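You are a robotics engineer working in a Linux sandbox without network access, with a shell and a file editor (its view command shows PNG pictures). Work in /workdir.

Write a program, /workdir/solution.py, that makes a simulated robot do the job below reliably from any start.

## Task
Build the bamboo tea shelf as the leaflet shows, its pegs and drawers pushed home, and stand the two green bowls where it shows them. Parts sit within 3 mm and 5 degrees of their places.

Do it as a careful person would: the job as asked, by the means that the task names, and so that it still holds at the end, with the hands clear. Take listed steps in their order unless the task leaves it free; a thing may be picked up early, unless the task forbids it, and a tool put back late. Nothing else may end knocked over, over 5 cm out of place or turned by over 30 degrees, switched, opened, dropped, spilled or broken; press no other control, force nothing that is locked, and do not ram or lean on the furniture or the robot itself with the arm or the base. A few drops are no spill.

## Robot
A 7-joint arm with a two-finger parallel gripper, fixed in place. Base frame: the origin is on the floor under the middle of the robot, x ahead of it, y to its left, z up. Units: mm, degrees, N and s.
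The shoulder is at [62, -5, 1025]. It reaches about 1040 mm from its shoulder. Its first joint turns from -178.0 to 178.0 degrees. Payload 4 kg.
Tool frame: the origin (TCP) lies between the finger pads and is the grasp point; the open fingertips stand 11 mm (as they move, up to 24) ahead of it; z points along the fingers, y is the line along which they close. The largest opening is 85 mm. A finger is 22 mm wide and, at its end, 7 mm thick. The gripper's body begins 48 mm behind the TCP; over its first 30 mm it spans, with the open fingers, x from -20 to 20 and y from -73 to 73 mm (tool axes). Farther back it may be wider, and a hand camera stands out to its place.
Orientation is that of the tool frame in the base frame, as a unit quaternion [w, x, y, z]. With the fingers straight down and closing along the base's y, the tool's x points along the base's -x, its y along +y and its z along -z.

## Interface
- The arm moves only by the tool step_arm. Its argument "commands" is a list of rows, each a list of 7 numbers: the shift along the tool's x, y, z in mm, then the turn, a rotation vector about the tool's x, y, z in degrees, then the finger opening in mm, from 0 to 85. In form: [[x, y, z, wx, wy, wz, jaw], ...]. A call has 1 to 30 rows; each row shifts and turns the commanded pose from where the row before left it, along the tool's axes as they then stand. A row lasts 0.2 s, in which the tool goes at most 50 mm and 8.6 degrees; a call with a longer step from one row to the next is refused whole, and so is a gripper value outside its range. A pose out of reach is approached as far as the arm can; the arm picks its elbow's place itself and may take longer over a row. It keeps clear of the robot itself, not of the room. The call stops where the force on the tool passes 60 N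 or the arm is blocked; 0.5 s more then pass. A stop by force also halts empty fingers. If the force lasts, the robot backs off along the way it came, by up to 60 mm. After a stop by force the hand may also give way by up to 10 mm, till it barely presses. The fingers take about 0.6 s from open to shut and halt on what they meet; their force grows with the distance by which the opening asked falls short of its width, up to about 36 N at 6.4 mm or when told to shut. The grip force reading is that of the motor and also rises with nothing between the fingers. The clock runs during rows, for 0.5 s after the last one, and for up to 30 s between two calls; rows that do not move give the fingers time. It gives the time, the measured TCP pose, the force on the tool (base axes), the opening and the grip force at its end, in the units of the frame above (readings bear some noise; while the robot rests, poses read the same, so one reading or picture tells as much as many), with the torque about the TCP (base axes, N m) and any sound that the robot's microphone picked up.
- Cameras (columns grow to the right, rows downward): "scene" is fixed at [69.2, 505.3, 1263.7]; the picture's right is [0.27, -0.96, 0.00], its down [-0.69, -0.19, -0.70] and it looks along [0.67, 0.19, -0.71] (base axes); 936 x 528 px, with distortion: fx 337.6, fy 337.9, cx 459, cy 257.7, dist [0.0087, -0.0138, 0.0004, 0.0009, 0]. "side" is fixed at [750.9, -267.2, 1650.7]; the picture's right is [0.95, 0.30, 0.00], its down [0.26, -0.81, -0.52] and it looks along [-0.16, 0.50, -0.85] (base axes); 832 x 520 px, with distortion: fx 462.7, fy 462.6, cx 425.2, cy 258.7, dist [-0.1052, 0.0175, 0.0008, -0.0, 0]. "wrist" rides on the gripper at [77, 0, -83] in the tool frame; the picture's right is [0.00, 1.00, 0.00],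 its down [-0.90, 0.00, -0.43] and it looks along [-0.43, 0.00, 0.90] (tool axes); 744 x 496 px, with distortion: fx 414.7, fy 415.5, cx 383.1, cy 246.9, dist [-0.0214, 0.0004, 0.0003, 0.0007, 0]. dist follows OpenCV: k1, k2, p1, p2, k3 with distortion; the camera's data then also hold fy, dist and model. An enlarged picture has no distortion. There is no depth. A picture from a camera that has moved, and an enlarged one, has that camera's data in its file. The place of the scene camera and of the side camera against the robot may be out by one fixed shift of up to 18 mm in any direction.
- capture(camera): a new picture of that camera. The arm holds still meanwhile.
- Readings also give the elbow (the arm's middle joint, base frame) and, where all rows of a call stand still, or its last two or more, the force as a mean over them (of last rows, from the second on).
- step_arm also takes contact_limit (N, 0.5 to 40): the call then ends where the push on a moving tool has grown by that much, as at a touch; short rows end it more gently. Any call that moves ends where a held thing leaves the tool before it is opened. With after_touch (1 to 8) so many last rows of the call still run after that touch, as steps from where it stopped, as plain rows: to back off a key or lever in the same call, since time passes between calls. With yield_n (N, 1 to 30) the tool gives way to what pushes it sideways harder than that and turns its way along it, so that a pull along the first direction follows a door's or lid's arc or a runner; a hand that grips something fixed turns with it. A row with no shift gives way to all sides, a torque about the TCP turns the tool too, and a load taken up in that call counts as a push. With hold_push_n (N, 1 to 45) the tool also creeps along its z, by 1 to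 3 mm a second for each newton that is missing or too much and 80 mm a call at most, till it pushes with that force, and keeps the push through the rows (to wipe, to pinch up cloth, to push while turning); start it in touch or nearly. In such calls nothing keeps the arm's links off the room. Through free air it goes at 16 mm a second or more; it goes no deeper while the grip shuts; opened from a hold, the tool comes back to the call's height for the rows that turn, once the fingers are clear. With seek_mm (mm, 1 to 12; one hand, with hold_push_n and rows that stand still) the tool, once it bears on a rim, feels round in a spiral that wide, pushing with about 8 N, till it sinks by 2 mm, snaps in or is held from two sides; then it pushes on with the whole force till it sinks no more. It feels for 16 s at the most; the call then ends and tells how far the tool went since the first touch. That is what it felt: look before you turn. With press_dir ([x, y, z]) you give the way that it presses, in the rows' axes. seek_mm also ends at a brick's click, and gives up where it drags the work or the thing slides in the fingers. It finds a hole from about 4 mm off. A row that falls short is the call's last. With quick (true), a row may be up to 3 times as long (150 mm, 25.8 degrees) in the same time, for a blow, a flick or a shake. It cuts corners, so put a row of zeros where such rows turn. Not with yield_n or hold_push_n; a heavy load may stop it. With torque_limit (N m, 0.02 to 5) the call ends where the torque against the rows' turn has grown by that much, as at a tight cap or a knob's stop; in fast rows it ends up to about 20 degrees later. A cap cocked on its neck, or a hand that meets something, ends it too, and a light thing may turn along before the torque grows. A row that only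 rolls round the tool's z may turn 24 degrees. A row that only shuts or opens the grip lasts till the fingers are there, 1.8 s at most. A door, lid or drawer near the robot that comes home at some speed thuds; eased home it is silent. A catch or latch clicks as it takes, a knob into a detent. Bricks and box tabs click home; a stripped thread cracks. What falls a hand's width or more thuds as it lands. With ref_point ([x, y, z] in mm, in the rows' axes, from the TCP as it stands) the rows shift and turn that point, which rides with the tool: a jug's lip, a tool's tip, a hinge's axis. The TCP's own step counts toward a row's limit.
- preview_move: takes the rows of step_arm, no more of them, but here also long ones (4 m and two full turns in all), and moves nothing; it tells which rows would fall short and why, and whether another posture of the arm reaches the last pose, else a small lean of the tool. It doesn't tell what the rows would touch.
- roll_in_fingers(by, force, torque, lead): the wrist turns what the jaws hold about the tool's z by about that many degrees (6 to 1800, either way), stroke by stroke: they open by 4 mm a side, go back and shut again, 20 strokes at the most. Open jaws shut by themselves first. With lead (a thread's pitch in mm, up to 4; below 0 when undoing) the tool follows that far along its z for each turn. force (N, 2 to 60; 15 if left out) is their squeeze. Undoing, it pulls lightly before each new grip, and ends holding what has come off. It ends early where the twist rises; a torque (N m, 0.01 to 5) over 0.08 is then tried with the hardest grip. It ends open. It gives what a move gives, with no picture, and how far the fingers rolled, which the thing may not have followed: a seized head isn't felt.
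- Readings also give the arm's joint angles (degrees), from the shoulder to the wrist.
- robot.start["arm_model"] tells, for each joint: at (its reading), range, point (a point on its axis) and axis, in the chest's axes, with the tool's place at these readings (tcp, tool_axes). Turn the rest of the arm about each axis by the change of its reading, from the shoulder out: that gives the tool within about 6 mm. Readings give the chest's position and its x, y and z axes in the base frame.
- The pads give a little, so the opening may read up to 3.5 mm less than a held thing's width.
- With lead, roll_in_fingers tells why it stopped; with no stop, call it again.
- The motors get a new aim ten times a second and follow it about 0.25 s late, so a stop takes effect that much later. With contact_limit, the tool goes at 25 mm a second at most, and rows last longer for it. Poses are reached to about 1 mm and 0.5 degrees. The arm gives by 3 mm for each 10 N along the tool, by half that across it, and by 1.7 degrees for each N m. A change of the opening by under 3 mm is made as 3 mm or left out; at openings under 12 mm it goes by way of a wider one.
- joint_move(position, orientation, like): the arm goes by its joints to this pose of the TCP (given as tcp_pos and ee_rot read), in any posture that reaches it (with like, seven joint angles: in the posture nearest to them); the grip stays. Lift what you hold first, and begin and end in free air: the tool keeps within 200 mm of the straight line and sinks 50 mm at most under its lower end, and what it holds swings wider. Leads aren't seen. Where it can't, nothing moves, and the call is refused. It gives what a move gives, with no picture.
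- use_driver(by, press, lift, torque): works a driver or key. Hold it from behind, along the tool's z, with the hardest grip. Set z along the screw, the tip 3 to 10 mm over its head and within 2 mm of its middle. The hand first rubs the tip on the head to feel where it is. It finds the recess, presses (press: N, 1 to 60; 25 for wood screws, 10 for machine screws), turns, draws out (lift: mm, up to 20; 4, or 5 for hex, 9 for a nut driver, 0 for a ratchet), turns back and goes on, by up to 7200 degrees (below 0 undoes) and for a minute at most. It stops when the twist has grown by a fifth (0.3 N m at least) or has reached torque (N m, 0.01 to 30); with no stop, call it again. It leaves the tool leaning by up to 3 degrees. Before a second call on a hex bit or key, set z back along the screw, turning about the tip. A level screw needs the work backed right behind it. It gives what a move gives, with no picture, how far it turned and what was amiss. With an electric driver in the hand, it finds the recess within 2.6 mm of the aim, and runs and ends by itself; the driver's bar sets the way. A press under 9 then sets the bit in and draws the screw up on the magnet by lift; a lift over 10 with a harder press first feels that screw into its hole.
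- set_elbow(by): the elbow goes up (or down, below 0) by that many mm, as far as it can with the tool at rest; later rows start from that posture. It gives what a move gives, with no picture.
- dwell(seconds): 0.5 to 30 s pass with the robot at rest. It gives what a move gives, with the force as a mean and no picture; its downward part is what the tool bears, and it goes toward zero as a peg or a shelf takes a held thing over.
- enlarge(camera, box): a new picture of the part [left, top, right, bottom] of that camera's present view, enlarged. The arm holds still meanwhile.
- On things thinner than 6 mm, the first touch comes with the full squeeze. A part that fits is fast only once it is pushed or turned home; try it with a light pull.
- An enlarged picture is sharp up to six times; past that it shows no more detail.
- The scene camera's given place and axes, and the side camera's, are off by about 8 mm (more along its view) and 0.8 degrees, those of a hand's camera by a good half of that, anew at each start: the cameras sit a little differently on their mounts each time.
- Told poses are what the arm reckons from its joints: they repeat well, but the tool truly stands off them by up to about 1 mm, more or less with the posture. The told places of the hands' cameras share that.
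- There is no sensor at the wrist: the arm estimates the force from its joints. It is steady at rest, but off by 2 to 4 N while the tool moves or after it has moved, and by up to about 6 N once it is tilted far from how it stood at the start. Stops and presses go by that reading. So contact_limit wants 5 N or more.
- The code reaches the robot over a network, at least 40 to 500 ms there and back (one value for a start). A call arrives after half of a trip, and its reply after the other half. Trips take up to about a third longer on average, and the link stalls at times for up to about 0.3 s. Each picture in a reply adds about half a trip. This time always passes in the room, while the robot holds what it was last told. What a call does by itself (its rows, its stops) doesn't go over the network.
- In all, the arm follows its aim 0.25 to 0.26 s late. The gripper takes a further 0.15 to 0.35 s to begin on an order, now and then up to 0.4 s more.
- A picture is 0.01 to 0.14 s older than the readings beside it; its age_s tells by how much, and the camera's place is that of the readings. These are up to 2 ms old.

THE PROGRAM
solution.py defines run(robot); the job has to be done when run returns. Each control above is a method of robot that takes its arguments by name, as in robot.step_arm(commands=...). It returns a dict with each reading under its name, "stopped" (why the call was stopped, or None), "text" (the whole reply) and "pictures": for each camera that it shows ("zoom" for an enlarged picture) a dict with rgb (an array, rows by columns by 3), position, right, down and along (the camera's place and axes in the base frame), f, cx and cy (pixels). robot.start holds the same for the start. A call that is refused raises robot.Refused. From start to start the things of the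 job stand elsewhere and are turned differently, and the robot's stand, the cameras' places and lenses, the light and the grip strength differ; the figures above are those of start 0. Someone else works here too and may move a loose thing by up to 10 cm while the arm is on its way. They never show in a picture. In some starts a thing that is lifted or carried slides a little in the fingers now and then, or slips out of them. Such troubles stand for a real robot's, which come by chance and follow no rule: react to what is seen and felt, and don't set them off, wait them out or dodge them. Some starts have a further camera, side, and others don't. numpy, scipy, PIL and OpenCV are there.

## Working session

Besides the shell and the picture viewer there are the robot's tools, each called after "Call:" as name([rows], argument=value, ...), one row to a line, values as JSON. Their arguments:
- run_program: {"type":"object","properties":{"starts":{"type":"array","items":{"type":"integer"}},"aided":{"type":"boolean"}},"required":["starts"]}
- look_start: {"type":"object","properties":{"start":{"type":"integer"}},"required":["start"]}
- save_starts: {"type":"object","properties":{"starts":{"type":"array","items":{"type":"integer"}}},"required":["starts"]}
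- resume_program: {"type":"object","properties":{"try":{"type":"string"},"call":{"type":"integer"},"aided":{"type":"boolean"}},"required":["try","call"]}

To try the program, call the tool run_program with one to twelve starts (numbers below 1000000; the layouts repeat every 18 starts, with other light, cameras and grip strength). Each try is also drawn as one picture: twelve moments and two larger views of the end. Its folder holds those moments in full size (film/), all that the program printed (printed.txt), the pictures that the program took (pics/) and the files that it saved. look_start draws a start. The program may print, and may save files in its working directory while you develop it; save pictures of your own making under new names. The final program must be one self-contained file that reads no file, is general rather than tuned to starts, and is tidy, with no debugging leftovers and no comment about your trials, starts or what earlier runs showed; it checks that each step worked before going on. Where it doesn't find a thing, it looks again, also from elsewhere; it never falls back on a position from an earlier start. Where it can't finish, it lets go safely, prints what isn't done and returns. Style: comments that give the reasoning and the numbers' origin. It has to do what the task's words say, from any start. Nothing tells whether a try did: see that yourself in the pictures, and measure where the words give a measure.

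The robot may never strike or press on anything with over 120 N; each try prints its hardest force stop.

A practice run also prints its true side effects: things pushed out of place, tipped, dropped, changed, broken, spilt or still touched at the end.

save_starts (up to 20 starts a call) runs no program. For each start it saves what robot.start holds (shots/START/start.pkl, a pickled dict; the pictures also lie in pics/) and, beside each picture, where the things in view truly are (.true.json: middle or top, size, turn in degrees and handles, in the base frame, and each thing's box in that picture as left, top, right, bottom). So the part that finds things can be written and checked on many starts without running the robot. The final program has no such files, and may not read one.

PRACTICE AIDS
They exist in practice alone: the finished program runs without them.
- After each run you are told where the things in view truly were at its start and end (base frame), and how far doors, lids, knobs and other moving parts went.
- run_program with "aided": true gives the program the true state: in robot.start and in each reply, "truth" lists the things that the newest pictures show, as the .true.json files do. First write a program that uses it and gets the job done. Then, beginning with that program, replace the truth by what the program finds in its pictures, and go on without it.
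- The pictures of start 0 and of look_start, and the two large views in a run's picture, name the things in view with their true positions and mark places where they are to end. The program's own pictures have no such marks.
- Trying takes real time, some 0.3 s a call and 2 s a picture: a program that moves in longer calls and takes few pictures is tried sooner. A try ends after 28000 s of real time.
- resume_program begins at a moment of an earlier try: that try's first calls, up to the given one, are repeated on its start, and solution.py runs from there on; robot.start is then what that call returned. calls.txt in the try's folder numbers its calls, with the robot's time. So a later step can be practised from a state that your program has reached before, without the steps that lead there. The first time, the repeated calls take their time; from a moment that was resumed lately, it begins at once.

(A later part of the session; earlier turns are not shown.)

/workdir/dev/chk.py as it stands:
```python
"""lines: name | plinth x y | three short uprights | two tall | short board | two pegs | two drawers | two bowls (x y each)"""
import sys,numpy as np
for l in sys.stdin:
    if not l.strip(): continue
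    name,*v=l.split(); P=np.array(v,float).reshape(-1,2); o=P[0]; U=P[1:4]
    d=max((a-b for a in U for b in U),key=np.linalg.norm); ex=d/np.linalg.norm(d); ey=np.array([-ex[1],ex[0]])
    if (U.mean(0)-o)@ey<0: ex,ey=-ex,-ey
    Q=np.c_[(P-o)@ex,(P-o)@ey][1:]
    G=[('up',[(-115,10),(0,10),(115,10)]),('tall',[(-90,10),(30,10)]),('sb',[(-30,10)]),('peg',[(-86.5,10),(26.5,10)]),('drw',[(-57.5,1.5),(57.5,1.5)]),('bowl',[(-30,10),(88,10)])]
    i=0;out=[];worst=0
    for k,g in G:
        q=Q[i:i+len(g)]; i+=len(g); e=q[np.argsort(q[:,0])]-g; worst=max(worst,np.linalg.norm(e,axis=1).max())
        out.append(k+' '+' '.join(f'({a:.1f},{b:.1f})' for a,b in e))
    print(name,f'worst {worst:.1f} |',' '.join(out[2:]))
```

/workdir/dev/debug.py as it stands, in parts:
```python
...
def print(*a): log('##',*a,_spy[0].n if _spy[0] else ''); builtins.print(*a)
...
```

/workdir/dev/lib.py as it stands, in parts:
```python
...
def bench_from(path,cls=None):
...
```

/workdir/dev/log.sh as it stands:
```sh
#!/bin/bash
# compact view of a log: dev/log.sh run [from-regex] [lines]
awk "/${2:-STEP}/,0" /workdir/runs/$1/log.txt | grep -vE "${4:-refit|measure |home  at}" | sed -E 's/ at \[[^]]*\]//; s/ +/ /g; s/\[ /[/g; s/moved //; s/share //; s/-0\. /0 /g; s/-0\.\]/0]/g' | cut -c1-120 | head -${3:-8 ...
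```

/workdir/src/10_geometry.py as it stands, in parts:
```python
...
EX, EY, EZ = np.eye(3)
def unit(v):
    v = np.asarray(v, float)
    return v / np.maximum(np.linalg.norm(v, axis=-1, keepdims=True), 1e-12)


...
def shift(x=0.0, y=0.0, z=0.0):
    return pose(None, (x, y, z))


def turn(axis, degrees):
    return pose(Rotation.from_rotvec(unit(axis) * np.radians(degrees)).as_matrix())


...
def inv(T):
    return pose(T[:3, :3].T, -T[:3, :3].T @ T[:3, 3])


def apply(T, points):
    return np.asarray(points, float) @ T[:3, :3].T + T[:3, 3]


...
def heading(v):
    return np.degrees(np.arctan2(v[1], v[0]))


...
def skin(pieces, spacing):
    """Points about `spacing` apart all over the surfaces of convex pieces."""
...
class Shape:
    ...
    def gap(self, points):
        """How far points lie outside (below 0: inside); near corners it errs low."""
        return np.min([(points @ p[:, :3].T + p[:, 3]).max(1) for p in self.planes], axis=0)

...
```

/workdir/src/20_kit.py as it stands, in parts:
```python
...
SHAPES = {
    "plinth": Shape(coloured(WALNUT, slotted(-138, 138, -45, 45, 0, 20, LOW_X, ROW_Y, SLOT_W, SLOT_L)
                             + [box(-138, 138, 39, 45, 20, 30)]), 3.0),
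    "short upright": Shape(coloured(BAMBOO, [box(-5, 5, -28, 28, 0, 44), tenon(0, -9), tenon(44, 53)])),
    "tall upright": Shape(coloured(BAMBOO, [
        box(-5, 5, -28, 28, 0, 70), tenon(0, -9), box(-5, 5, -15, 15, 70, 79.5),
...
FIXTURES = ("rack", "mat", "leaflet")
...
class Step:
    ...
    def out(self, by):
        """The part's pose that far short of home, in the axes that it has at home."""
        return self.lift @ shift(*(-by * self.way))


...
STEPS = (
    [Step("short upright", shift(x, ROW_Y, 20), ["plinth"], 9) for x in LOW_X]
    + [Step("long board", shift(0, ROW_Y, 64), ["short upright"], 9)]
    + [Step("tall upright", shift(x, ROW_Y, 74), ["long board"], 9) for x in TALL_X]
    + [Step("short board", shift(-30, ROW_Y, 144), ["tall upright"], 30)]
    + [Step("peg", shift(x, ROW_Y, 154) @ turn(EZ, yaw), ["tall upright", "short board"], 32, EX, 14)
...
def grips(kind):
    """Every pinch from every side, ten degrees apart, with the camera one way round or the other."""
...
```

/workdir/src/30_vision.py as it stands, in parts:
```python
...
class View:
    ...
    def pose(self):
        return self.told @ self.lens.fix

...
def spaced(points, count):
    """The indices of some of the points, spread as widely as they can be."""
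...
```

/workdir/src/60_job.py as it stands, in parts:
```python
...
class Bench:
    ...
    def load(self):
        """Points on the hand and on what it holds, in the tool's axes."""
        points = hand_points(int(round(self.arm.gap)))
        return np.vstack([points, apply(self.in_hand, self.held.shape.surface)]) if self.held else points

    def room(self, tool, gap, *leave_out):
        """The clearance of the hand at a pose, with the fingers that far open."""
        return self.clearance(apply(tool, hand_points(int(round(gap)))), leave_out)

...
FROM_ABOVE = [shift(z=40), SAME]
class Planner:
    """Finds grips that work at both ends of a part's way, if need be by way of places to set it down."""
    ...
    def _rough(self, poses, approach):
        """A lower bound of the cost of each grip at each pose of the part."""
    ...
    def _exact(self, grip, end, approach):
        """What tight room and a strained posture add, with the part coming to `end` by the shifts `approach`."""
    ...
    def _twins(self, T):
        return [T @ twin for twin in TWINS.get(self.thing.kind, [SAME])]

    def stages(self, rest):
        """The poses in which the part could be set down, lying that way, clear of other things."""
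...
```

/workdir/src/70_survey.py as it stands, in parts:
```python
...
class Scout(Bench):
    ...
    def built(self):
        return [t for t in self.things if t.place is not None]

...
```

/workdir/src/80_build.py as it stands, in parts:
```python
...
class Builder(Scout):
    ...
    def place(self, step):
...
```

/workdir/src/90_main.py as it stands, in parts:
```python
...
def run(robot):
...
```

Call:
run_program(starts=[29,30,32,33,34,46])

```text
start 29: the program ran to its end; ended at 1231 s after 700 calls; force stops 0; side effects: none; picture: runs/029_start29/film.png
truly, at the start (base frame, mm): shelf plinth middle [519.0, -74.0, 745.0], turned -87.0 degrees; short upright middle [488.0, 220.0, 770.0], turned -90.0 degrees; short upright middle [488.0, 174.0, 770.0], turned -90.0 degrees; short upright middle [488.0, 128.0, 770.0], turned -90.0 degrees; tall upright middle [488.0, 312.0, 793.0], turned -90.0 degrees; tall upright middle [488.0, 266.0, 793.0], turned -90.0 degrees; long shelf board middle [435.0, -304.0, 751.0], turned 7.0 degrees; short shelf board middle [401.0, -397.0, 751.0], turned 7.0 degrees; locking peg middle [333.0, 241.0, 746.0], turned 124.0 degrees; small tea drawer middle [441.0, -543.0, 758.0], turned -19.0 degrees; locking peg middle [380.0, 115.0, 746.0], turned 65.0 degrees; small tea drawer middle [678.0, -478.0, 751.0], turned 88.0 degrees; celadon tea bowl middle [705.0, 282.0, 746.0], turned 15.0 degrees; celadon tea bowl middle [568.0, 221.0, 754.0], turned -18.0 degrees; second shelf parts board middle [446.0, -395.0, 738.0], turned -83.0 degrees
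truly, at the end (base frame, mm): shelf plinth middle [519.0, -74.0, 745.0], turned -87.0 degrees; short upright middle [529.0, -73.0, 772.0], turned 94.0 degrees; short upright middle [522.0, 41.0, 772.0], turned -87.0 degrees; short upright middle [536.0, -188.0, 772.0], turned -86.0 degrees; tall upright middle [531.0, -103.0, 849.0], turned -87.0 degrees; tall upright middle [525.0, 16.0, 849.0], turned -87.0 degrees; long shelf board middle [530.0, -74.0, 799.0], turned -87.0 degrees; short shelf board middle [528.0, -44.0, 879.0], turned 93.0 degrees; locking peg middle [525.0, 14.0, 892.0], turned -86.0 degrees; small tea drawer middle [518.0, -17.0, 771.0], turned -87.0 degrees; locking peg middle [531.0, -101.0, 892.0], turned 93.0 degrees; small tea drawer middle [524.0, -131.0, 771.0], turned -87.0 degrees; celadon tea bowl middle [529.0, -43.0, 900.0], turned 177.0 degrees; celadon tea bowl middle [535.0, -161.0, 820.0], turned -9.0 degrees; shelf leaflet middle [788.0, -15.0, 863.0], turned -82.0 degrees
The tea shelf is built and the bowls stand on it.

start 30: the program ran to its end; ended at 1246 s after 782 calls; force stops 0; side effects: none; picture: runs/029_start30/film.png
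truly, at the start (base frame, mm): shelf plinth middle [471.0, -197.0, 745.0], turned -77.0 degrees; short upright middle [446.0, 120.0, 770.0], turned -88.0 degrees; short upright middle [448.0, 74.0, 770.0], turned -88.0 degrees; short upright middle [450.0, 28.0, 770.0], turned -88.0 degrees; tall upright middle [443.0, 212.0, 793.0], turned -88.0 degrees; tall upright middle [445.0, 166.0, 793.0], turned -88.0 degrees; long shelf board middle [428.0, -403.0, 751.0], turned 0.0 degrees; short shelf board middle [383.0, -491.0, 751.0], turned 0.0 degrees; locking peg middle [325.0, 152.0, 746.0], turned -51.0 degrees; small tea drawer middle [377.0, -651.0, 755.0], turned 3.0 degrees; locking peg middle [349.0, -82.0, 738.0], turned 140.0 degrees; small tea drawer middle [712.0, -523.0, 751.0], turned 97.0 degrees; celadon tea bowl middle [540.0, 217.0, 754.0], turned -170.0 degrees; celadon tea bowl middle [571.0, 38.0, 754.0], turned -88.0 degrees; second shelf parts board middle [428.0, -495.0, 738.0], turned -90.0 degrees; shelf leaflet middle [752.0, -217.0, 863.0], turned -89.0 degrees
truly, at the end (base frame, mm): shelf plinth middle [471.0, -198.0, 745.0], turned -77.0 degrees; short upright middle [507.0, -308.0, 772.0], turned 103.0 degrees; short upright middle [481.0, -196.0, 772.0], turned -77.0 degrees; short upright middle [456.0, -84.0, 772.0], turned 103.0 degrees; tall upright middle [489.0, -225.0, 849.0], turned 103.0 degrees; tall upright middle [462.0, -108.0, 849.0], turned 103.0 degrees; long shelf board middle [482.0, -196.0, 799.0], turned -77.0 degrees; short shelf board middle [476.0, -166.0, 879.0], turned -77.0 degrees; locking peg middle [462.0, -110.0, 892.0], turned -77.0 degrees; small tea drawer middle [460.0, -141.0, 771.0],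 turned -77.0 degrees; locking peg middle [488.0, -221.0, 892.0], turned 103.0 degrees; small tea drawer middle [486.0, -253.0, 771.0], turned -77.0 degrees; celadon tea bowl middle [476.0, -166.0, 900.0], turned -63.0 degrees; celadon tea bowl middle [501.0, -281.0, 820.0], turned -131.0 degrees; shelf leaflet middle [752.0, -217.0, 863.0], turned -89.0 degrees
Trouble: the fingers did not close on the peg.
The tea shelf is built and the bowls stand on it.

start 32: the program ran to its end; ended at 1118 s after 691 calls; force stops 0; side effects: none; picture: runs/029_start32/film.png
truly, at the start (base frame, mm): shelf plinth middle [511.0, -201.0, 745.0], turned -91.0 degrees; short upright middle [488.0, 120.0, 770.0], turned -90.0 degrees; short upright middle [488.0, 74.0, 770.0], turned -90.0 degrees; short upright middle [488.0, 28.0, 770.0], turned -90.0 degrees; tall upright middle [488.0, 212.0, 793.0], turned -90.0 degrees; tall upright middle [488.0, 166.0, 793.0], turned -90.0 degrees; long shelf board middle [478.0, -403.0, 751.0], turned 0.0 degrees; short shelf board middle [433.0, -491.0, 751.0], turned 0.0 degrees; locking peg middle [338.0, 155.0, 746.0], turned -147.0 degrees; small tea drawer middle [338.0, -608.0, 759.0], turned -17.0 degrees; locking peg middle [379.0, -46.0, 738.0], turned 53.0 degrees; small tea drawer middle [742.0, -474.0, 751.0], turned 84.0 degrees; celadon tea bowl middle [560.0, 143.0, 754.0], turned 101.0 degrees; celadon tea bowl middle [641.0, 43.0, 746.0], turned -24.0 degrees; second shelf parts board middle [478.0, -495.0, 738.0], turned -90.0 degrees
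truly, at the end (base frame, mm): shelf plinth middle [511.0, -202.0, 745.0], turned -91.0 degrees; short upright middle [524.0, -87.0, 772.0], turned 88.0 degrees; short upright middle [518.0, -317.0, 772.0], turned 89.0 degrees; short upright middle [521.0, -202.0, 772.0], turned 88.0 degrees; tall upright middle [523.0, -112.0, 849.0], turned 88.0 degrees; tall upright middle [520.0, -232.0, 849.0], turned -92.0 degrees; long shelf board middle [520.0, -202.0, 799.0], turned -92.0 degrees; short shelf board middle [522.0, -172.0, 879.0], turned -92.0 degrees; locking peg middle [520.0, -229.0, 892.0], turned 89.0 degrees; small tea drawer middle [514.0, -145.0, 771.0], turned -92.0 degrees; locking peg middle [523.0, -115.0, 892.0], turned -92.0 degrees; small tea drawer middle [510.0, -259.0, 771.0], turned -91.0 degrees; celadon tea bowl middle [518.0, -289.0, 820.0], turned 80.0 degrees; celadon tea bowl middle [521.0, -173.0, 900.0], turned -20.0 degrees; shelf leaflet middle [789.0, -151.0, 863.0], turned -91.0 degrees
Trouble: the fingers did not close on the drawer.
The tea shelf is built and the bowls stand on it.

start 33: the program ran to its end; ended at 476 s after 241 calls; force stops 0; side effects: none; picture: runs/029_start33/film.png
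truly, at the start (base frame, mm): shelf plinth middle [490.0, 309.0, 745.0], turned -43.0 degrees; short upright middle [260.0, 501.0, 770.0], turned -45.0 degrees; short upright middle [293.0, 468.0, 770.0], turned -45.0 degrees; short upright middle [325.0, 436.0, 770.0], turned -45.0 degrees; tall upright middle [195.0, 566.0, 793.0], turned -45.0 degrees; tall upright middle [228.0, 533.0, 793.0], turned -45.0 degrees; long shelf board middle [645.0, 126.0, 751.0], turned 42.0 degrees; short shelf board middle [670.0, 31.0, 751.0], turned 42.0 degrees; locking peg middle [209.0, 451.0, 746.0], turned -13.0 degrees; small tea drawer middle [720.0, -117.0, 759.0], turned 118.0 degrees; locking peg middle [196.0, 372.0, 746.0], turned -129.0 degrees; small tea drawer middle [857.0, 140.0, 757.0], turned -131.0 degrees; celadon tea bowl middle [287.0, 605.0, 754.0], turned -45.0 degrees; celadon tea bowl middle [426.0, 615.0, 746.0], turned 31.0 degrees
truly, at the end (base frame, mm): shelf plinth middle [490.0, 309.0, 745.0], turned -43.0 degrees; short upright middle [460.0, 339.0, 781.0], turned 56.0 degrees; short upright middle [497.0, 317.0, 772.0], turned 137.0 degrees; short upright middle [413.0, 396.0, 772.0], turned 137.0 degrees; tall upright middle [195.0, 566.0, 793.0], turned -45.0 degrees; tall upright middle [228.0, 533.0, 793.0], turned -45.0 degrees; long shelf board middle [645.0, 126.0, 751.0], turned 42.0 degrees; short shelf board middle [670.0, 31.0, 751.0], turned 42.0 degrees; locking peg middle [209.0, 451.0, 746.0], turned -13.0 degrees; small tea drawer middle [720.0, -117.0, 759.0], turned 118.0 degrees; locking peg middle [196.0, 372.0, 746.0], turned -129.0 degrees; small tea drawer middle [857.0, 140.0, 757.0], turned -131.0 degrees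; celadon tea bowl middle [287.0, 605.0, 754.0], turned -45.0 degrees; celadon tea bowl middle [426.0, 615.0, 746.0], turned 31.0 degrees; shelf leaflet middle [713.0, 503.0, 863.0], turned -51.0 degrees; first shelf parts board middle [253.0, 494.0, 739.0], turned -45.0 degrees
Trouble: the part left the fingers.
The short upright has slipped out of the fingers.
Trouble: no short upright can be taken.
Trouble: no short upright can be taken.
Trouble: no short upright can be taken.
Not done: short upright, long board, tall upright, tall upright, short board, peg, peg, drawer, drawer, bowl, bowl.

start 34: the program ran to its end; ended at 1255 s after 669 calls; force stops 0; side effects: none; picture: runs/029_start34/film.png
truly, at the start (base frame, mm): shelf plinth middle [467.0, -57.0, 745.0], turned -89.0 degrees; short upright middle [438.0, 270.0, 770.0], turned -90.0 degrees; short upright middle [438.0, 224.0, 770.0], turned -90.0 degrees; short upright middle [438.0, 178.0, 770.0], turned -90.0 degrees; tall upright middle [438.0, 362.0, 793.0], turned -90.0 degrees; tall upright middle [438.0, 316.0, 793.0], turned -90.0 degrees; long shelf board middle [438.0, -260.0, 751.0], turned -2.0 degrees; short shelf board middle [391.0, -347.0, 751.0], turned -2.0 degrees; locking peg middle [287.0, 322.0, 746.0], turned 107.0 degrees; small tea drawer middle [393.0, -476.0, 759.0], turned 155.0 degrees; locking peg middle [288.0, 110.0, 738.0], turned -141.0 degrees; small tea drawer middle [565.0, -370.0, 759.0], turned -126.0 degrees; celadon tea bowl middle [583.0, 307.0, 751.0], turned 37.0 degrees; celadon tea bowl middle [635.0, 182.0, 746.0], turned 6.0 degrees; first shelf parts board middle [428.0, 270.0, 739.0], turned -90.0 degrees
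truly, at the end (base frame, mm): shelf plinth middle [467.0, -57.0, 745.0], turned -89.0 degrees; short upright middle [477.0, -57.0, 772.0], turned 91.0 degrees; short upright middle [475.0, 58.0, 772.0], turned -89.0 degrees; short upright middle [480.0, -172.0, 772.0], turned 92.0 degrees; tall upright middle [479.0, -87.0, 849.0], turned -89.0 degrees; tall upright middle [476.0, 33.0, 849.0], turned -88.0 degrees; long shelf board middle [478.0, -57.0, 799.0], turned -89.0 degrees; short shelf board middle [478.0, -27.0, 879.0], turned -89.0 degrees; locking peg middle [476.0, 31.0, 892.0], turned -89.0 degrees; small tea drawer middle [468.0, 1.0, 771.0], turned -89.0 degrees; locking peg middle [479.0, -84.0, 892.0], turned 91.0 degrees; small tea drawer middle [470.0, -114.0, 771.0], turned -89.0 degrees; celadon tea bowl middle [477.0, -27.0, 900.0], turned -22.0 degrees; celadon tea bowl middle [480.0, -144.0, 820.0], turned 34.0 degrees; shelf leaflet middle [776.0, -86.0, 863.0], turned -99.0 degrees
The tea shelf is built and the bowls stand on it.

start 46: the program ran to its end; ended at 1156 s after 684 calls; force stops 0; side effects: none; picture: runs/029_start46/film.png
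truly, at the start (base frame, mm): shelf plinth middle [518.0, -192.0, 745.0], turned -81.0 degrees; short upright middle [488.0, 120.0, 770.0], turned -90.0 degrees; short upright middle [488.0, 74.0, 770.0], turned -90.0 degrees; short upright middle [488.0, 28.0, 770.0], turned -90.0 degrees; tall upright middle [488.0, 212.0, 793.0], turned -90.0 degrees; tall upright middle [488.0, 166.0, 793.0], turned -90.0 degrees; long shelf board middle [475.0, -412.0, 751.0], turned 4.0 degrees; short shelf board middle [436.0, -503.0, 751.0], turned 4.0 degrees; locking peg middle [344.0, 184.0, 746.0], turned 179.0 degrees; small tea drawer middle [351.0, -629.0, 759.0], turned -149.0 degrees; locking peg middle [351.0, -42.0, 738.0], turned 27.0 degrees; small tea drawer middle [627.0, -517.0, 760.0], turned -51.0 degrees; celadon tea bowl middle [674.0, 197.0, 746.0], turned -99.0 degrees; celadon tea bowl middle [604.0, 18.0, 754.0], turned 108.0 degrees; second shelf parts board middle [481.0, -504.0, 738.0], turned -86.0 degrees
truly, at the end (base frame, mm): shelf plinth middle [519.0, -192.0, 745.0], turned -81.0 degrees; short upright middle [547.0, -304.0, 772.0], turned 99.0 degrees; short upright middle [511.0, -76.0, 772.0], turned -81.0 degrees; short upright middle [529.0, -190.0, 772.0], turned 99.0 degrees; tall upright middle [534.0, -220.0, 849.0], turned -81.0 degrees; tall upright middle [516.0, -101.0, 849.0], turned 99.0 degrees; long shelf board middle [529.0, -190.0, 799.0], turned -81.0 degrees; short shelf board middle [525.0, -160.0, 879.0], turned 99.0 degrees; locking peg middle [516.0, -104.0, 892.0], turned -81.0 degrees; small tea drawer middle [512.0, -134.0, 771.0], turned -81.0 degrees; locking peg middle [534.0, -217.0, 892.0], turned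 99.0 degrees; small tea drawer middle [529.0, -249.0, 771.0], turned -81.0 degrees; celadon tea bowl middle [526.0, -161.0, 900.0], turned 49.0 degrees; celadon tea bowl middle [543.0, -276.0, 820.0], turned 49.0 degrees; shelf leaflet middle [765.0, -145.0, 863.0], turned -90.0 degrees
The tea shelf is built and the bowls stand on it.
```

```bash
cd /workdir; dev/log.sh 029_start33 "STEP 0" 60 "refit|measure |home  at|fit[0-9]+ " | cut -c1-170; python3 dev/chk.py <<'EOF'
29 519 -74 529 -73 522 41 536 -188 531 -103 525 16 528 -44 525 14 531 -101 518 -17 524 -131 529 -43 535 -161
30 471 -198 507 -308 481 -196 456 -84 489 -225 462 -108 476 -166 462 -110 488 -221 460 -141 486 -253 476 -166 501 -281
32 511 -202 524 -87 518 -317 521 -202 523 -112 520 -232 522 -172 520 -229 523 -115 514 -145 510 -259 518 -289 521 -173
34 467 -57 477 -57 475 58 480 -172 479 -87 476 33 478 -27 476 31 479 -84 468 1 470 -114 477 -27 480 -144
46 519 -192 547 -304 511 -76 529 -190 534 -220 516 -101 525 -160 516 -104 534 -217 512 -134 529 -249 526 -161 543 -276
EOF
```

```text
STEP 0 short upright 66 t 190
 PICK short upright [326. 437. 769.] cost -0.3 grip [0 0. 39.] 56 [-1. 0. 0] lean 1 0 66
 INWARD short upright [0 0. 35.] 0.0 -> 0.0
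 [90] STOP touch
 [93] STOP touch
 [96] STOP touch
 [101] STOP touch
 [104] STOP touch
 [107] STOP touch
 way_left [-0.7 0.2 -0.2 -0.1 -0.1 0 ] F [-0.4 0.1 2.1]
 MEASURE short upright [-0.3 0 0.3 -0.2 -0.1 0 ]
STEP 1 short upright 114 t 236
 PICK short upright [293. 470. 770.] cost -0.3 grip [0 0. 39.] 56 [-1. 0. 0] lean 0 0 114
 INWARD short upright [0 0 35.] 0.0 -> 0.0
 [139] STOP touch
 [142] STOP touch
 [145] STOP touch
 [150] STOP touch
 way_left [0.1 0.5 -0.2 -0.1 0.2 -0.2] F [-0.3 -0.2 1.9]
 MEASURE short upright [0. 0.2 0. -0.2 -0.2 0.2]
STEP 2 short upright 157 t 276
 PICK short upright [261. 503. 770.] cost -0.3 grip [0 0. 39.] 56 [-1. 0. 0] lean 0 0 157
 INWARD short upright [43. -25. 35.] 0.13 -> 0.0
 [173] step_arm: ['heard: thud']
 [173] STOP stopped in row 29: the held thing left the tool; the commanded pose is now the measured one
## Trouble: the part left the fingers. 173
## The short upright has slipped out of the fingers. 174
INSPECT 174
 MEASURE short upright [-0.1 0.4 -0.4 0.5 -0.4 -0.1]
 MEASURE short upright [0.2 0.5 -0.2 0.2 -0.2 0.6]
 SEARCH 195 [('short upright', np.float64(0.93), (array([460., 340., 781.]), 0))]
 after inspect: done [0, 1] lost []
STEP 2 short upright 195 t 321
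## Trouble: no short upright can be taken. 195
INSPECT 196
 MEASURE short upright [-0.3 0.4 -0.3 0.5 -0.2 -0.1]
 MEASURE short upright [0.2 0.5 -0.3 0.1 0 0.5]
 SEARCH 217 [('short upright', np.float64(0.92), (array([460., 340., 781.]), 0))]
 after inspect: done [0, 1] lost []
STEP 2 short upright 217 t 399
## Trouble: no short upright can be taken. 217
INSPECT 218
 MEASURE short upright [-0.4 0.4 -0.3 0.5 0 -0.1]
 MEASURE short upright [0.2 0.4 -0.3 0.1 -0.1 0.6]
 SEARCH 239 [('short upright', np.float64(0.92), (array([460., 340., 781.]), 0))]
 after inspect: done [0, 1] lost []
STEP 2 short upright 239 t 468
## Trouble: no short upright can be taken. 239
## Not done: short upright, long board, tall upright, tall upright, short board, peg, peg, drawer, drawer, bowl, bowl. 2
29 worst 1.9 | sb (0.6,0.8) peg (-1.0,1.4) (1.2,0.3) drw (0.5,1.0) (-0.3,0.0) bowl (-0.3,1.9) (-0.2,0.7)
30 worst 2.0 | sb (-0.1,2.0) peg (-1.3,0.8) (-0.3,1.5) drw (-0.5,0.4) (-0.5,0.9) bowl (-0.1,2.0) (-0.4,0.8)
32 worst 1.4 | sb (-0.3,0.2) peg (-0.8,-0.3) (0.3,-0.3) drw (0.4,0.0) (-0.5,-1.0) bowl (0.7,-0.8) (-1.2,-0.7)
34 worst 1.7 | sb (0.2,1.6) peg (-1.3,0.9) (0.8,1.4) drw (-0.5,0.8) (-0.4,0.3) bowl (0.2,0.6) (-0.7,1.1)
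46 worst 1.8 | sb (-0.7,0.9) peg (-0.9,0.8) (0.5,0.9) drw (-0.9,0.6) (0.4,-0.5) bowl (0.5,1.7) (-1.3,0.6)
```

View /workdir/runs/029_start33/film.png

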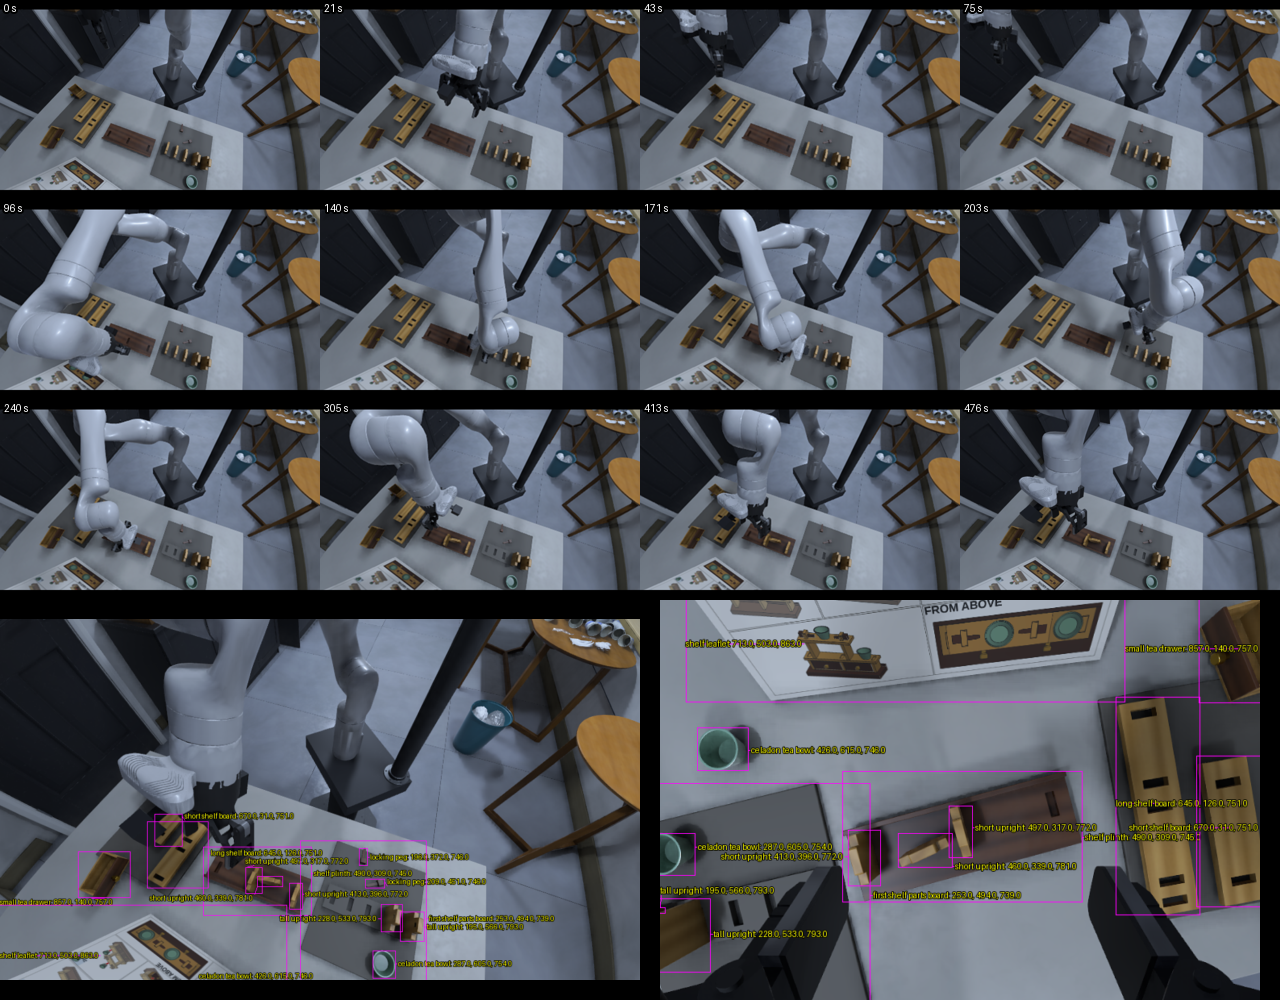

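```bash
cd /workdir; cat > dev/drops.py <<'EOF'
"""rough rigid-body drops near the shelf; saves resting poses (shelf axes) per step"""
exec(open('/workdir/dev/lib.py').read())
import time
def field(B):
    lo=np.array([-420.,-260,-10]); n=np.array([420,260,110]); G=np.broadcast_to((lo[2]+2*np.arange(n[2])).astype(np.float32),tuple(n)).copy()
    back=inv(B.plinth.pose)
    for t in B.things:
        if t.place is None and t.kind not in FIXTURES: continue
        T=t.place if t.place is not None else back@t.pose
        for piece,pl in zip(t.shape.pieces,t.shape.planes):
            c=apply(T,piece); a=np.int32((c.min(0)-8-lo)/2).clip(0,n); b=np.int32((c.max(0)+10-lo)/2).clip(0,n)
            if (b<=a).any(): continue
            P=apply(inv(T),lo+2*(np.indices(b-a).reshape(3,-1).T+a)); d=(P@pl[:,:3].T+pl[:,3]).max(1).reshape(b-a)
            s=tuple(slice(i,j) for i,j in zip(a,b)); G[s]=np.minimum(G[s],d)
    return lo,G
def sim(shape,T,v,w,lo,G):
    S=skin(shape.pieces,4); S=S[shape.gap(S)>-0.3]; c=S.mean(0); P=np.vstack([shape.corners,S[spaced(S,260)]])-c
    Q=(S-c)*0.9; I=np.eye(3)*np.mean(np.sum(Q*Q,1))-Q.T@Q/len(Q); Ii=np.linalg.inv(I)
    R=T[:3,:3].copy(); x=apply(T,c); dt=4e-4; f=lambda p: ndimage.map_coordinates(G,((p-lo)/2).T,order=1,mode='nearest'); calm=0
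    for i in range(5000):
        r=P@R.T; d=f(x+r); k=np.flatnonzero(d<0); F=np.array([0,0,-9810.]); M=np.zeros(3)
        if len(k):
            r,d=r[k],d[k]; g=f(((x+r)[:,None]+0.3*np.eye(3)).reshape(-1,3)).reshape(-1,3)-d[:,None]; n=unit(g)
            u=v+np.cross(w,r); un=np.sum(u*n,1); ut=u-un[:,None]*n
            N=np.maximum(-1.5e5*d-250*un,0)/max(len(k),2)
            Fk=n*N[:,None]-unit(ut)*np.minimum(0.55*N,500*np.linalg.norm(ut,axis=1)/len(k))[:,None]
            F=F+Fk.sum(0); M=np.cross(r,Fk).sum(0)
        v=v+dt*F; w=(w+dt*(R@Ii@R.T@M))*(1-dt*1.5); x=x+dt*v; R=Rotation.from_rotvec(w*dt).as_matrix()@R
        calm=calm+1 if len(k) and np.linalg.norm(v)<14 and np.linalg.norm(w)<0.4 else 0
        if calm>200: break
    return pose(R,x-R@c)
if __name__=='__main__':
    D=sys.argv[1]; rng=np.random.default_rng(len(sys.argv)); 
    for k in map(int,sys.argv[2:]):
        B=bench_from(f'/workdir/runs/{D}/state{k}.pkl'); lo,G=field(B); step=STEPS[k]; sh=SHAPES[step.kind]; out=[]; t0=time.time()
        top=max(apply(t.place,t.shape.corners)[:,2].max() for t in B.built()); side=1 if step.kind in('drawer','long board','short board') else -1
        while len(out)<30:
            x=rng.uniform(*sorted((side*230,step.place[0,3]-side*10))); y=rng.uniform(-70,50)-40*(step.kind=='drawer')
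            T=turn(EZ,rng.uniform(-90,90))@turn(EX,rng.normal(0,5)); T=shift(x,y,max(top+rng.uniform(25,50),70)-apply(T,sh.corners)[:,2].min())@T
            out.append(sim(sh,T,np.array([-side*rng.uniform(0,200),rng.normal(0,50),0]),rng.normal(0,2,3),lo,G))
        pickle.dump(out,open(f'/tmp/drops{k}.pkl','wb')); print(k,step.kind,round(time.time()-t0),flush=True)
EOF
(OMP_NUM_THREADS=1 python3 dev/drops.py 029_start34 1 3 5 7 9 11 > /tmp/d1.txt 2>&1 &) ; OMP_NUM_THREADS=1 python3 dev/drops.py 029_start34 2 4 6 8 10 12; sleep 5; cat /tmp/d1.txt
```

```text
2 short upright 11
4 tall upright 10
6 short board 8
8 peg 5
10 drawer 11
12 bowl 20
1 short upright 13
3 long board 9
5 tall upright 11
7 peg 14
9 drawer 10
```

```bash
cd /workdir; cat > dev/cover.py <<'EOF'
"""share of fallen poses for which the planner has a plan"""
exec(open('/workdir/dev/lib.py').read())
import time
D=sys.argv[1]
for k in map(int,sys.argv[2:]):
    B=bench_from(f'/workdir/runs/{D}/state{k}.pkl'); B.outline=bench_from(f'/workdir/runs/{D}/state0.pkl').outline; step=STEPS[k]; goal=B.plinth.pose@step.place
    th=[t for t in B.things if t.kind==step.kind and t.place is None][0]; res=[]; t0=time.time(); bad=[]
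    for i,T in enumerate(pickle.load(open(f'/tmp/drops{k}.pkl','rb'))):
        th.pose=B.plinth.pose@T; m=apply(T,th.shape.middle)
        if m[1]<-200: res.append('F'); continue
        plan,last=Planner(B,th).plan(goal,step.approach)
        res.append('-' if plan is None else 'd' if last else 's')
        if plan is None: bad.append(f'{i}:{np.round(m)} up={np.round(T[2,:3],1)}'.replace('. ',' ').replace('  ',' ').replace('  ',' '))
    print(k,step.kind,''.join(res),round(time.time()-t0),'s',*bad,sep=' | ' if bad else ' ',flush=True)
EOF
(OMP_NUM_THREADS=1 timeout 560 python3 dev/cover.py 029_start34 1 3 5 7 9 11 > /tmp/d1.txt 2>&1 &) ; OMP_NUM_THREADS=1 timeout 560 python3 dev/cover.py 029_start34 2 4 6 8 10 12; sleep 5; cat /tmp/d1.txt
```

```text
2 | short upright | dsdd-dddssddsdddsd-dd-ddd--dsd | 410 | s | 4:[141 -97 10.] up=[-1 -0.2 -0 ] | 18:[-33 -92 28.] up=[ 0 1 -0.] | 21:[-60 -18 25.] up=[-1 -0 -0.] | 25:[-150 -143 5.] up=[ 1 -0 -0.] | 26:[ 93 -132 28.] up=[ 0 -1 0.]
1 | short upright | -ddsddd-dsddddddss-dd-dsdd-dds | 408 | s | 0:[-127 63 21.] up=[-0.8 -0.6 0 ] | 7:[-94 93 5.] up=[-1 0 0.] | 18:[-93 -92 28.] up=[ 0 1 -0.] | 21:[-88 4 48.] up=[-0.4 -0.9 0 ] | 26:[ 1 -132 28.] up=[ 0 -1 0.]
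3 | long board | dddddd-dddd--d-ddd-d-d-ddddddd | 105 | s | 6:[62 -2 27.] up=[-0 0.1 1 ] | 11:[75 -8 29.] up=[-0.1 0 1 ] | 12:[ 2 -71 15.] up=[-0 -0.4 -0.9] | 14:[61 18 25.] up=[0 0 1.] | 18:[46 26 32.] up=[-0.1 0 1 ] | 20:[154 -7 45.] up=[-0.1 1 0.2] | 22:[51 14 32.] up=[ 0.1 -0 -1 ]
```

```bash
cd /workdir; pkill -f cover.py; cat > /tmp/t1.py <<'EOF'
exec(open('/workdir/dev/lib.py').read())
import time,cProfile,pstats
D='029_start34'
def case(k,i):
    B=bench_from(f'/workdir/runs/{D}/state{k}.pkl'); B.outline=bench_from(f'/workdir/runs/{D}/state0.pkl').outline; step=STEPS[k]; goal=B.plinth.pose@step.place
    th=[t for t in B.things if t.kind==step.kind and t.place is None][0]; th.pose=B.plinth.pose@pickle.load(open(f'/tmp/drops{k}.pkl','rb'))[i]
    return B,th,step,goal
for k,i in ((2,4),(2,18),(2,21),(2,25),(2,26),(1,7),(1,18)):
    B,th,step,goal=case(k,i); P=Planner(B,th); tw=P._twins(th.pose); R=P._rough(tw,FROM_ABOVE); G=grips(th.kind); idx=np.argwhere(np.isfinite(R)); idx=idx[np.argsort(R[tuple(idx.T)])]
    n=collections.Counter(); ok=[]
    for g,j in idx[:400]:
        if not G[g].fits: n['nofit']+=1; continue
        tool=tw[j]@G[g].tool
        r=min(B.room(tool,G[g].width,th),B.room(tool,G[g].opening,th))
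        if r<0.7: n['room']+=1; continue
        e=P._exact(G[g],tw[j],FROM_ABOVE); n['ok' if np.isfinite(e) else 'exact']+=1
        if np.isfinite(e): ok.append(round(R[g,j]+e,1))
    print(k,i,np.round(th.middle),'yaw y',round(heading(th.pose[:3,1])),len(idx),dict(n),sorted(ok)[:4],'stages',len(P.stages(pose(th.pose[:3,:3]))))
B,th,step,goal=case(2,1)
cProfile.run('Planner(B,th).plan(goal,step.approach)','/tmp/prof'); pstats.Stats('/tmp/prof').sort_stats('cumtime').print_stats(14)
EOF
python3 /tmp/t1.py | cut -c1-170 | grep -v "^$"
```

```text
2 4 [ 374. -201.  740.] yaw y 99 552 {'room': 400} [] stages 35
2 18 [375. -26. 758.] yaw y 85 0 {} [] stages 67
2 21 [448.   3. 755.] yaw y -113 584 {'room': 400} [] stages 34
2 25 [321.  89. 735.] yaw y 120 448 {'room': 400} [] stages 32
2 26 [ 338. -153.  758.] yaw y -81 0 {} [] stages 66
1 7 [558.  39. 735.] yaw y -176 832 {'room': 400} [] stages 32
1 18 [373.  34. 758.] yaw y 84 0 {} [] stages 67
Mon Dec 28 01:24:18 2026    /tmp/prof
         4339649 function calls (4339648 primitive calls) in 5.758 seconds
   Ordered by: cumulative time
   List reduced from 190 to 14 due to restriction <14>
   ncalls  tottime  percall  cumtime  percall filename:lineno(function)
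        1    0.000    0.000    5.758    5.758 {built-in method builtins.exec}
        1    0.000    0.000    5.758    5.758 <string>:1(<module>)
        1    0.000    0.000    5.758    5.758 /workdir/src/60_job.py:228(plan)
      3/2    0.000    0.000    5.758    2.879 /workdir/src/60_job.py:218(_via)
        5    0.021    0.004    5.717    1.143 /workdir/src/60_job.py:179(_direct)
      857    0.028    0.000    5.395    0.006 /workdir/src/60_job.py:170(_exact)
      857    0.007    0.000    5.228    0.006 /workdir/src/60_job.py:80(tight)
      118    0.298    0.003    2.935    0.025 /workdir/src/50_arm.py:49(_descend)
     1688    0.005    0.000    2.180    0.001 /workdir/src/60_job.py:57(room)
     1796    0.416    0.000    2.113    0.001 /workdir/src/60_job.py:33(clearance)
     3658    0.624    0.000    2.077    0.001 /workdir/src/50_arm.py:34(forward)
       59    0.007    0.000    2.023    0.034 /workdir/src/50_arm.py:98(solve)
        2    0.000    0.000    1.884    0.942 {built-in method builtins.next}
    52314    1.361    0.000    1.361    0.000 {method 'reduce' of 'numpy.ufunc' objects}
```

```bash
cd /workdir; cat > /tmp/t1.py <<'EOF'
exec(open('/workdir/dev/lib.py').read())
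for k in range(1,13):
    sh=SHAPES[STEPS[k].kind]; L=pickle.load(open(f'/tmp/drops{k}.pkl','rb')); M=np.array([apply(T,sh.middle) for T in L]); on=(abs(M[:,0])<138)&(abs(M[:,1])<45)
    tilt=np.array([np.degrees(np.arccos(np.abs(T[2,:3]).max())) for T in L])
    print(k,STEPS[k].kind,'on shelf',on.sum(),'heights',np.round(M[on,2]).astype(int).tolist(),'tilted>8',(tilt>8).sum(),'y<-150',(M[:,1]<-150).sum(),'far',(np.abs(M[:,1])>100).sum())
EOF
python3 /tmp/t1.py; grep -E "^(16[89]|17[0-4]) " runs/029_start33/moves.txt | sed -E 's/q=\[[^]]*\]//; s/M=\[[^]]*\]//' | cut -c1-120
```

```text
1 short upright on shelf 8 heights [25, 25, 25, 30, 51, 48, 32, 30] tilted>8 15 y<-150 0 far 5
2 short upright on shelf 9 heights [30, 53, 25, 51, 25, 32, 30, 33, 25] tilted>8 17 y<-150 0 far 6
3 long board on shelf 15 heights [39, 45, 29, 66, 27, 69, 29, 25, 26, 32, 78, 32, 46, 28, 25] tilted>8 18 y<-150 0 far 2
4 tall upright on shelf 1 heights [79] tilted>8 12 y<-150 0 far 8
5 tall upright on shelf 4 heights [25, 79, 51, 47] tilted>8 9 y<-150 1 far 14
6 short board on shelf 7 heights [79, 79, 62, 64, 62, 79, 79] tilted>8 12 y<-150 1 far 7
7 peg on shelf 2 heights [28, 162] tilted>8 20 y<-150 1 far 4
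8 peg on shelf 3 heights [162, 161, 161] tilted>8 16 y<-150 1 far 10
9 drawer on shelf 2 heights [95, 95] tilted>8 4 y<-150 5 far 16
10 drawer on shelf 0 heights [] tilted>8 9 y<-150 2 far 13
11 bowl on shelf 0 heights [] tilted>8 20 y<-150 7 far 19
12 bowl on shelf 2 heights [173, 174] tilted>8 16 y<-150 7 far 15
168 capture rows=0 {} t=None p=None q=None F=None M=None gap=None gf=None j=None 
169 step_arm rows=4 {} t=278.5 p=[260.7, 502.0, 802.6]  F=[1.3, 0.0, 1.0]  gap=56.1 gf=42.7 j=[55.2, 48.4, -22.8, 84.5, 
170 preview_move rows=2 {} t=None p=None q=None F=None M=None gap=None gf=None j=None 
171 step_arm rows=4 {} t=280.3 p=[303.4, 478.2, 837.6]  F=[0.1, 0.3, 0.9]  gap=56.1 gf=42.7 j=[48.6, 45.3, -25.2, 83.8, 
172 preview_move rows=26 {} t=None p=None q=None F=None M=None gap=None gf=None j=None 
173 step_arm rows=30 {} t=287.0 p=[469.6, 326.4, 894.0]  F=[1.5, -0.8, 0.0]  gap=19.1 gf=3.1 j=[10.5, 48.7, -54.4, 81.8,
174 step_arm rows=9 {} t=289.5 p=[469.3, 326.4, 924.0]  F=[0.4, 0.7, 0.1]  gap=0.0 gf=32.0 j=[10.4, 46.7, -55.2, 79.2, 3
```

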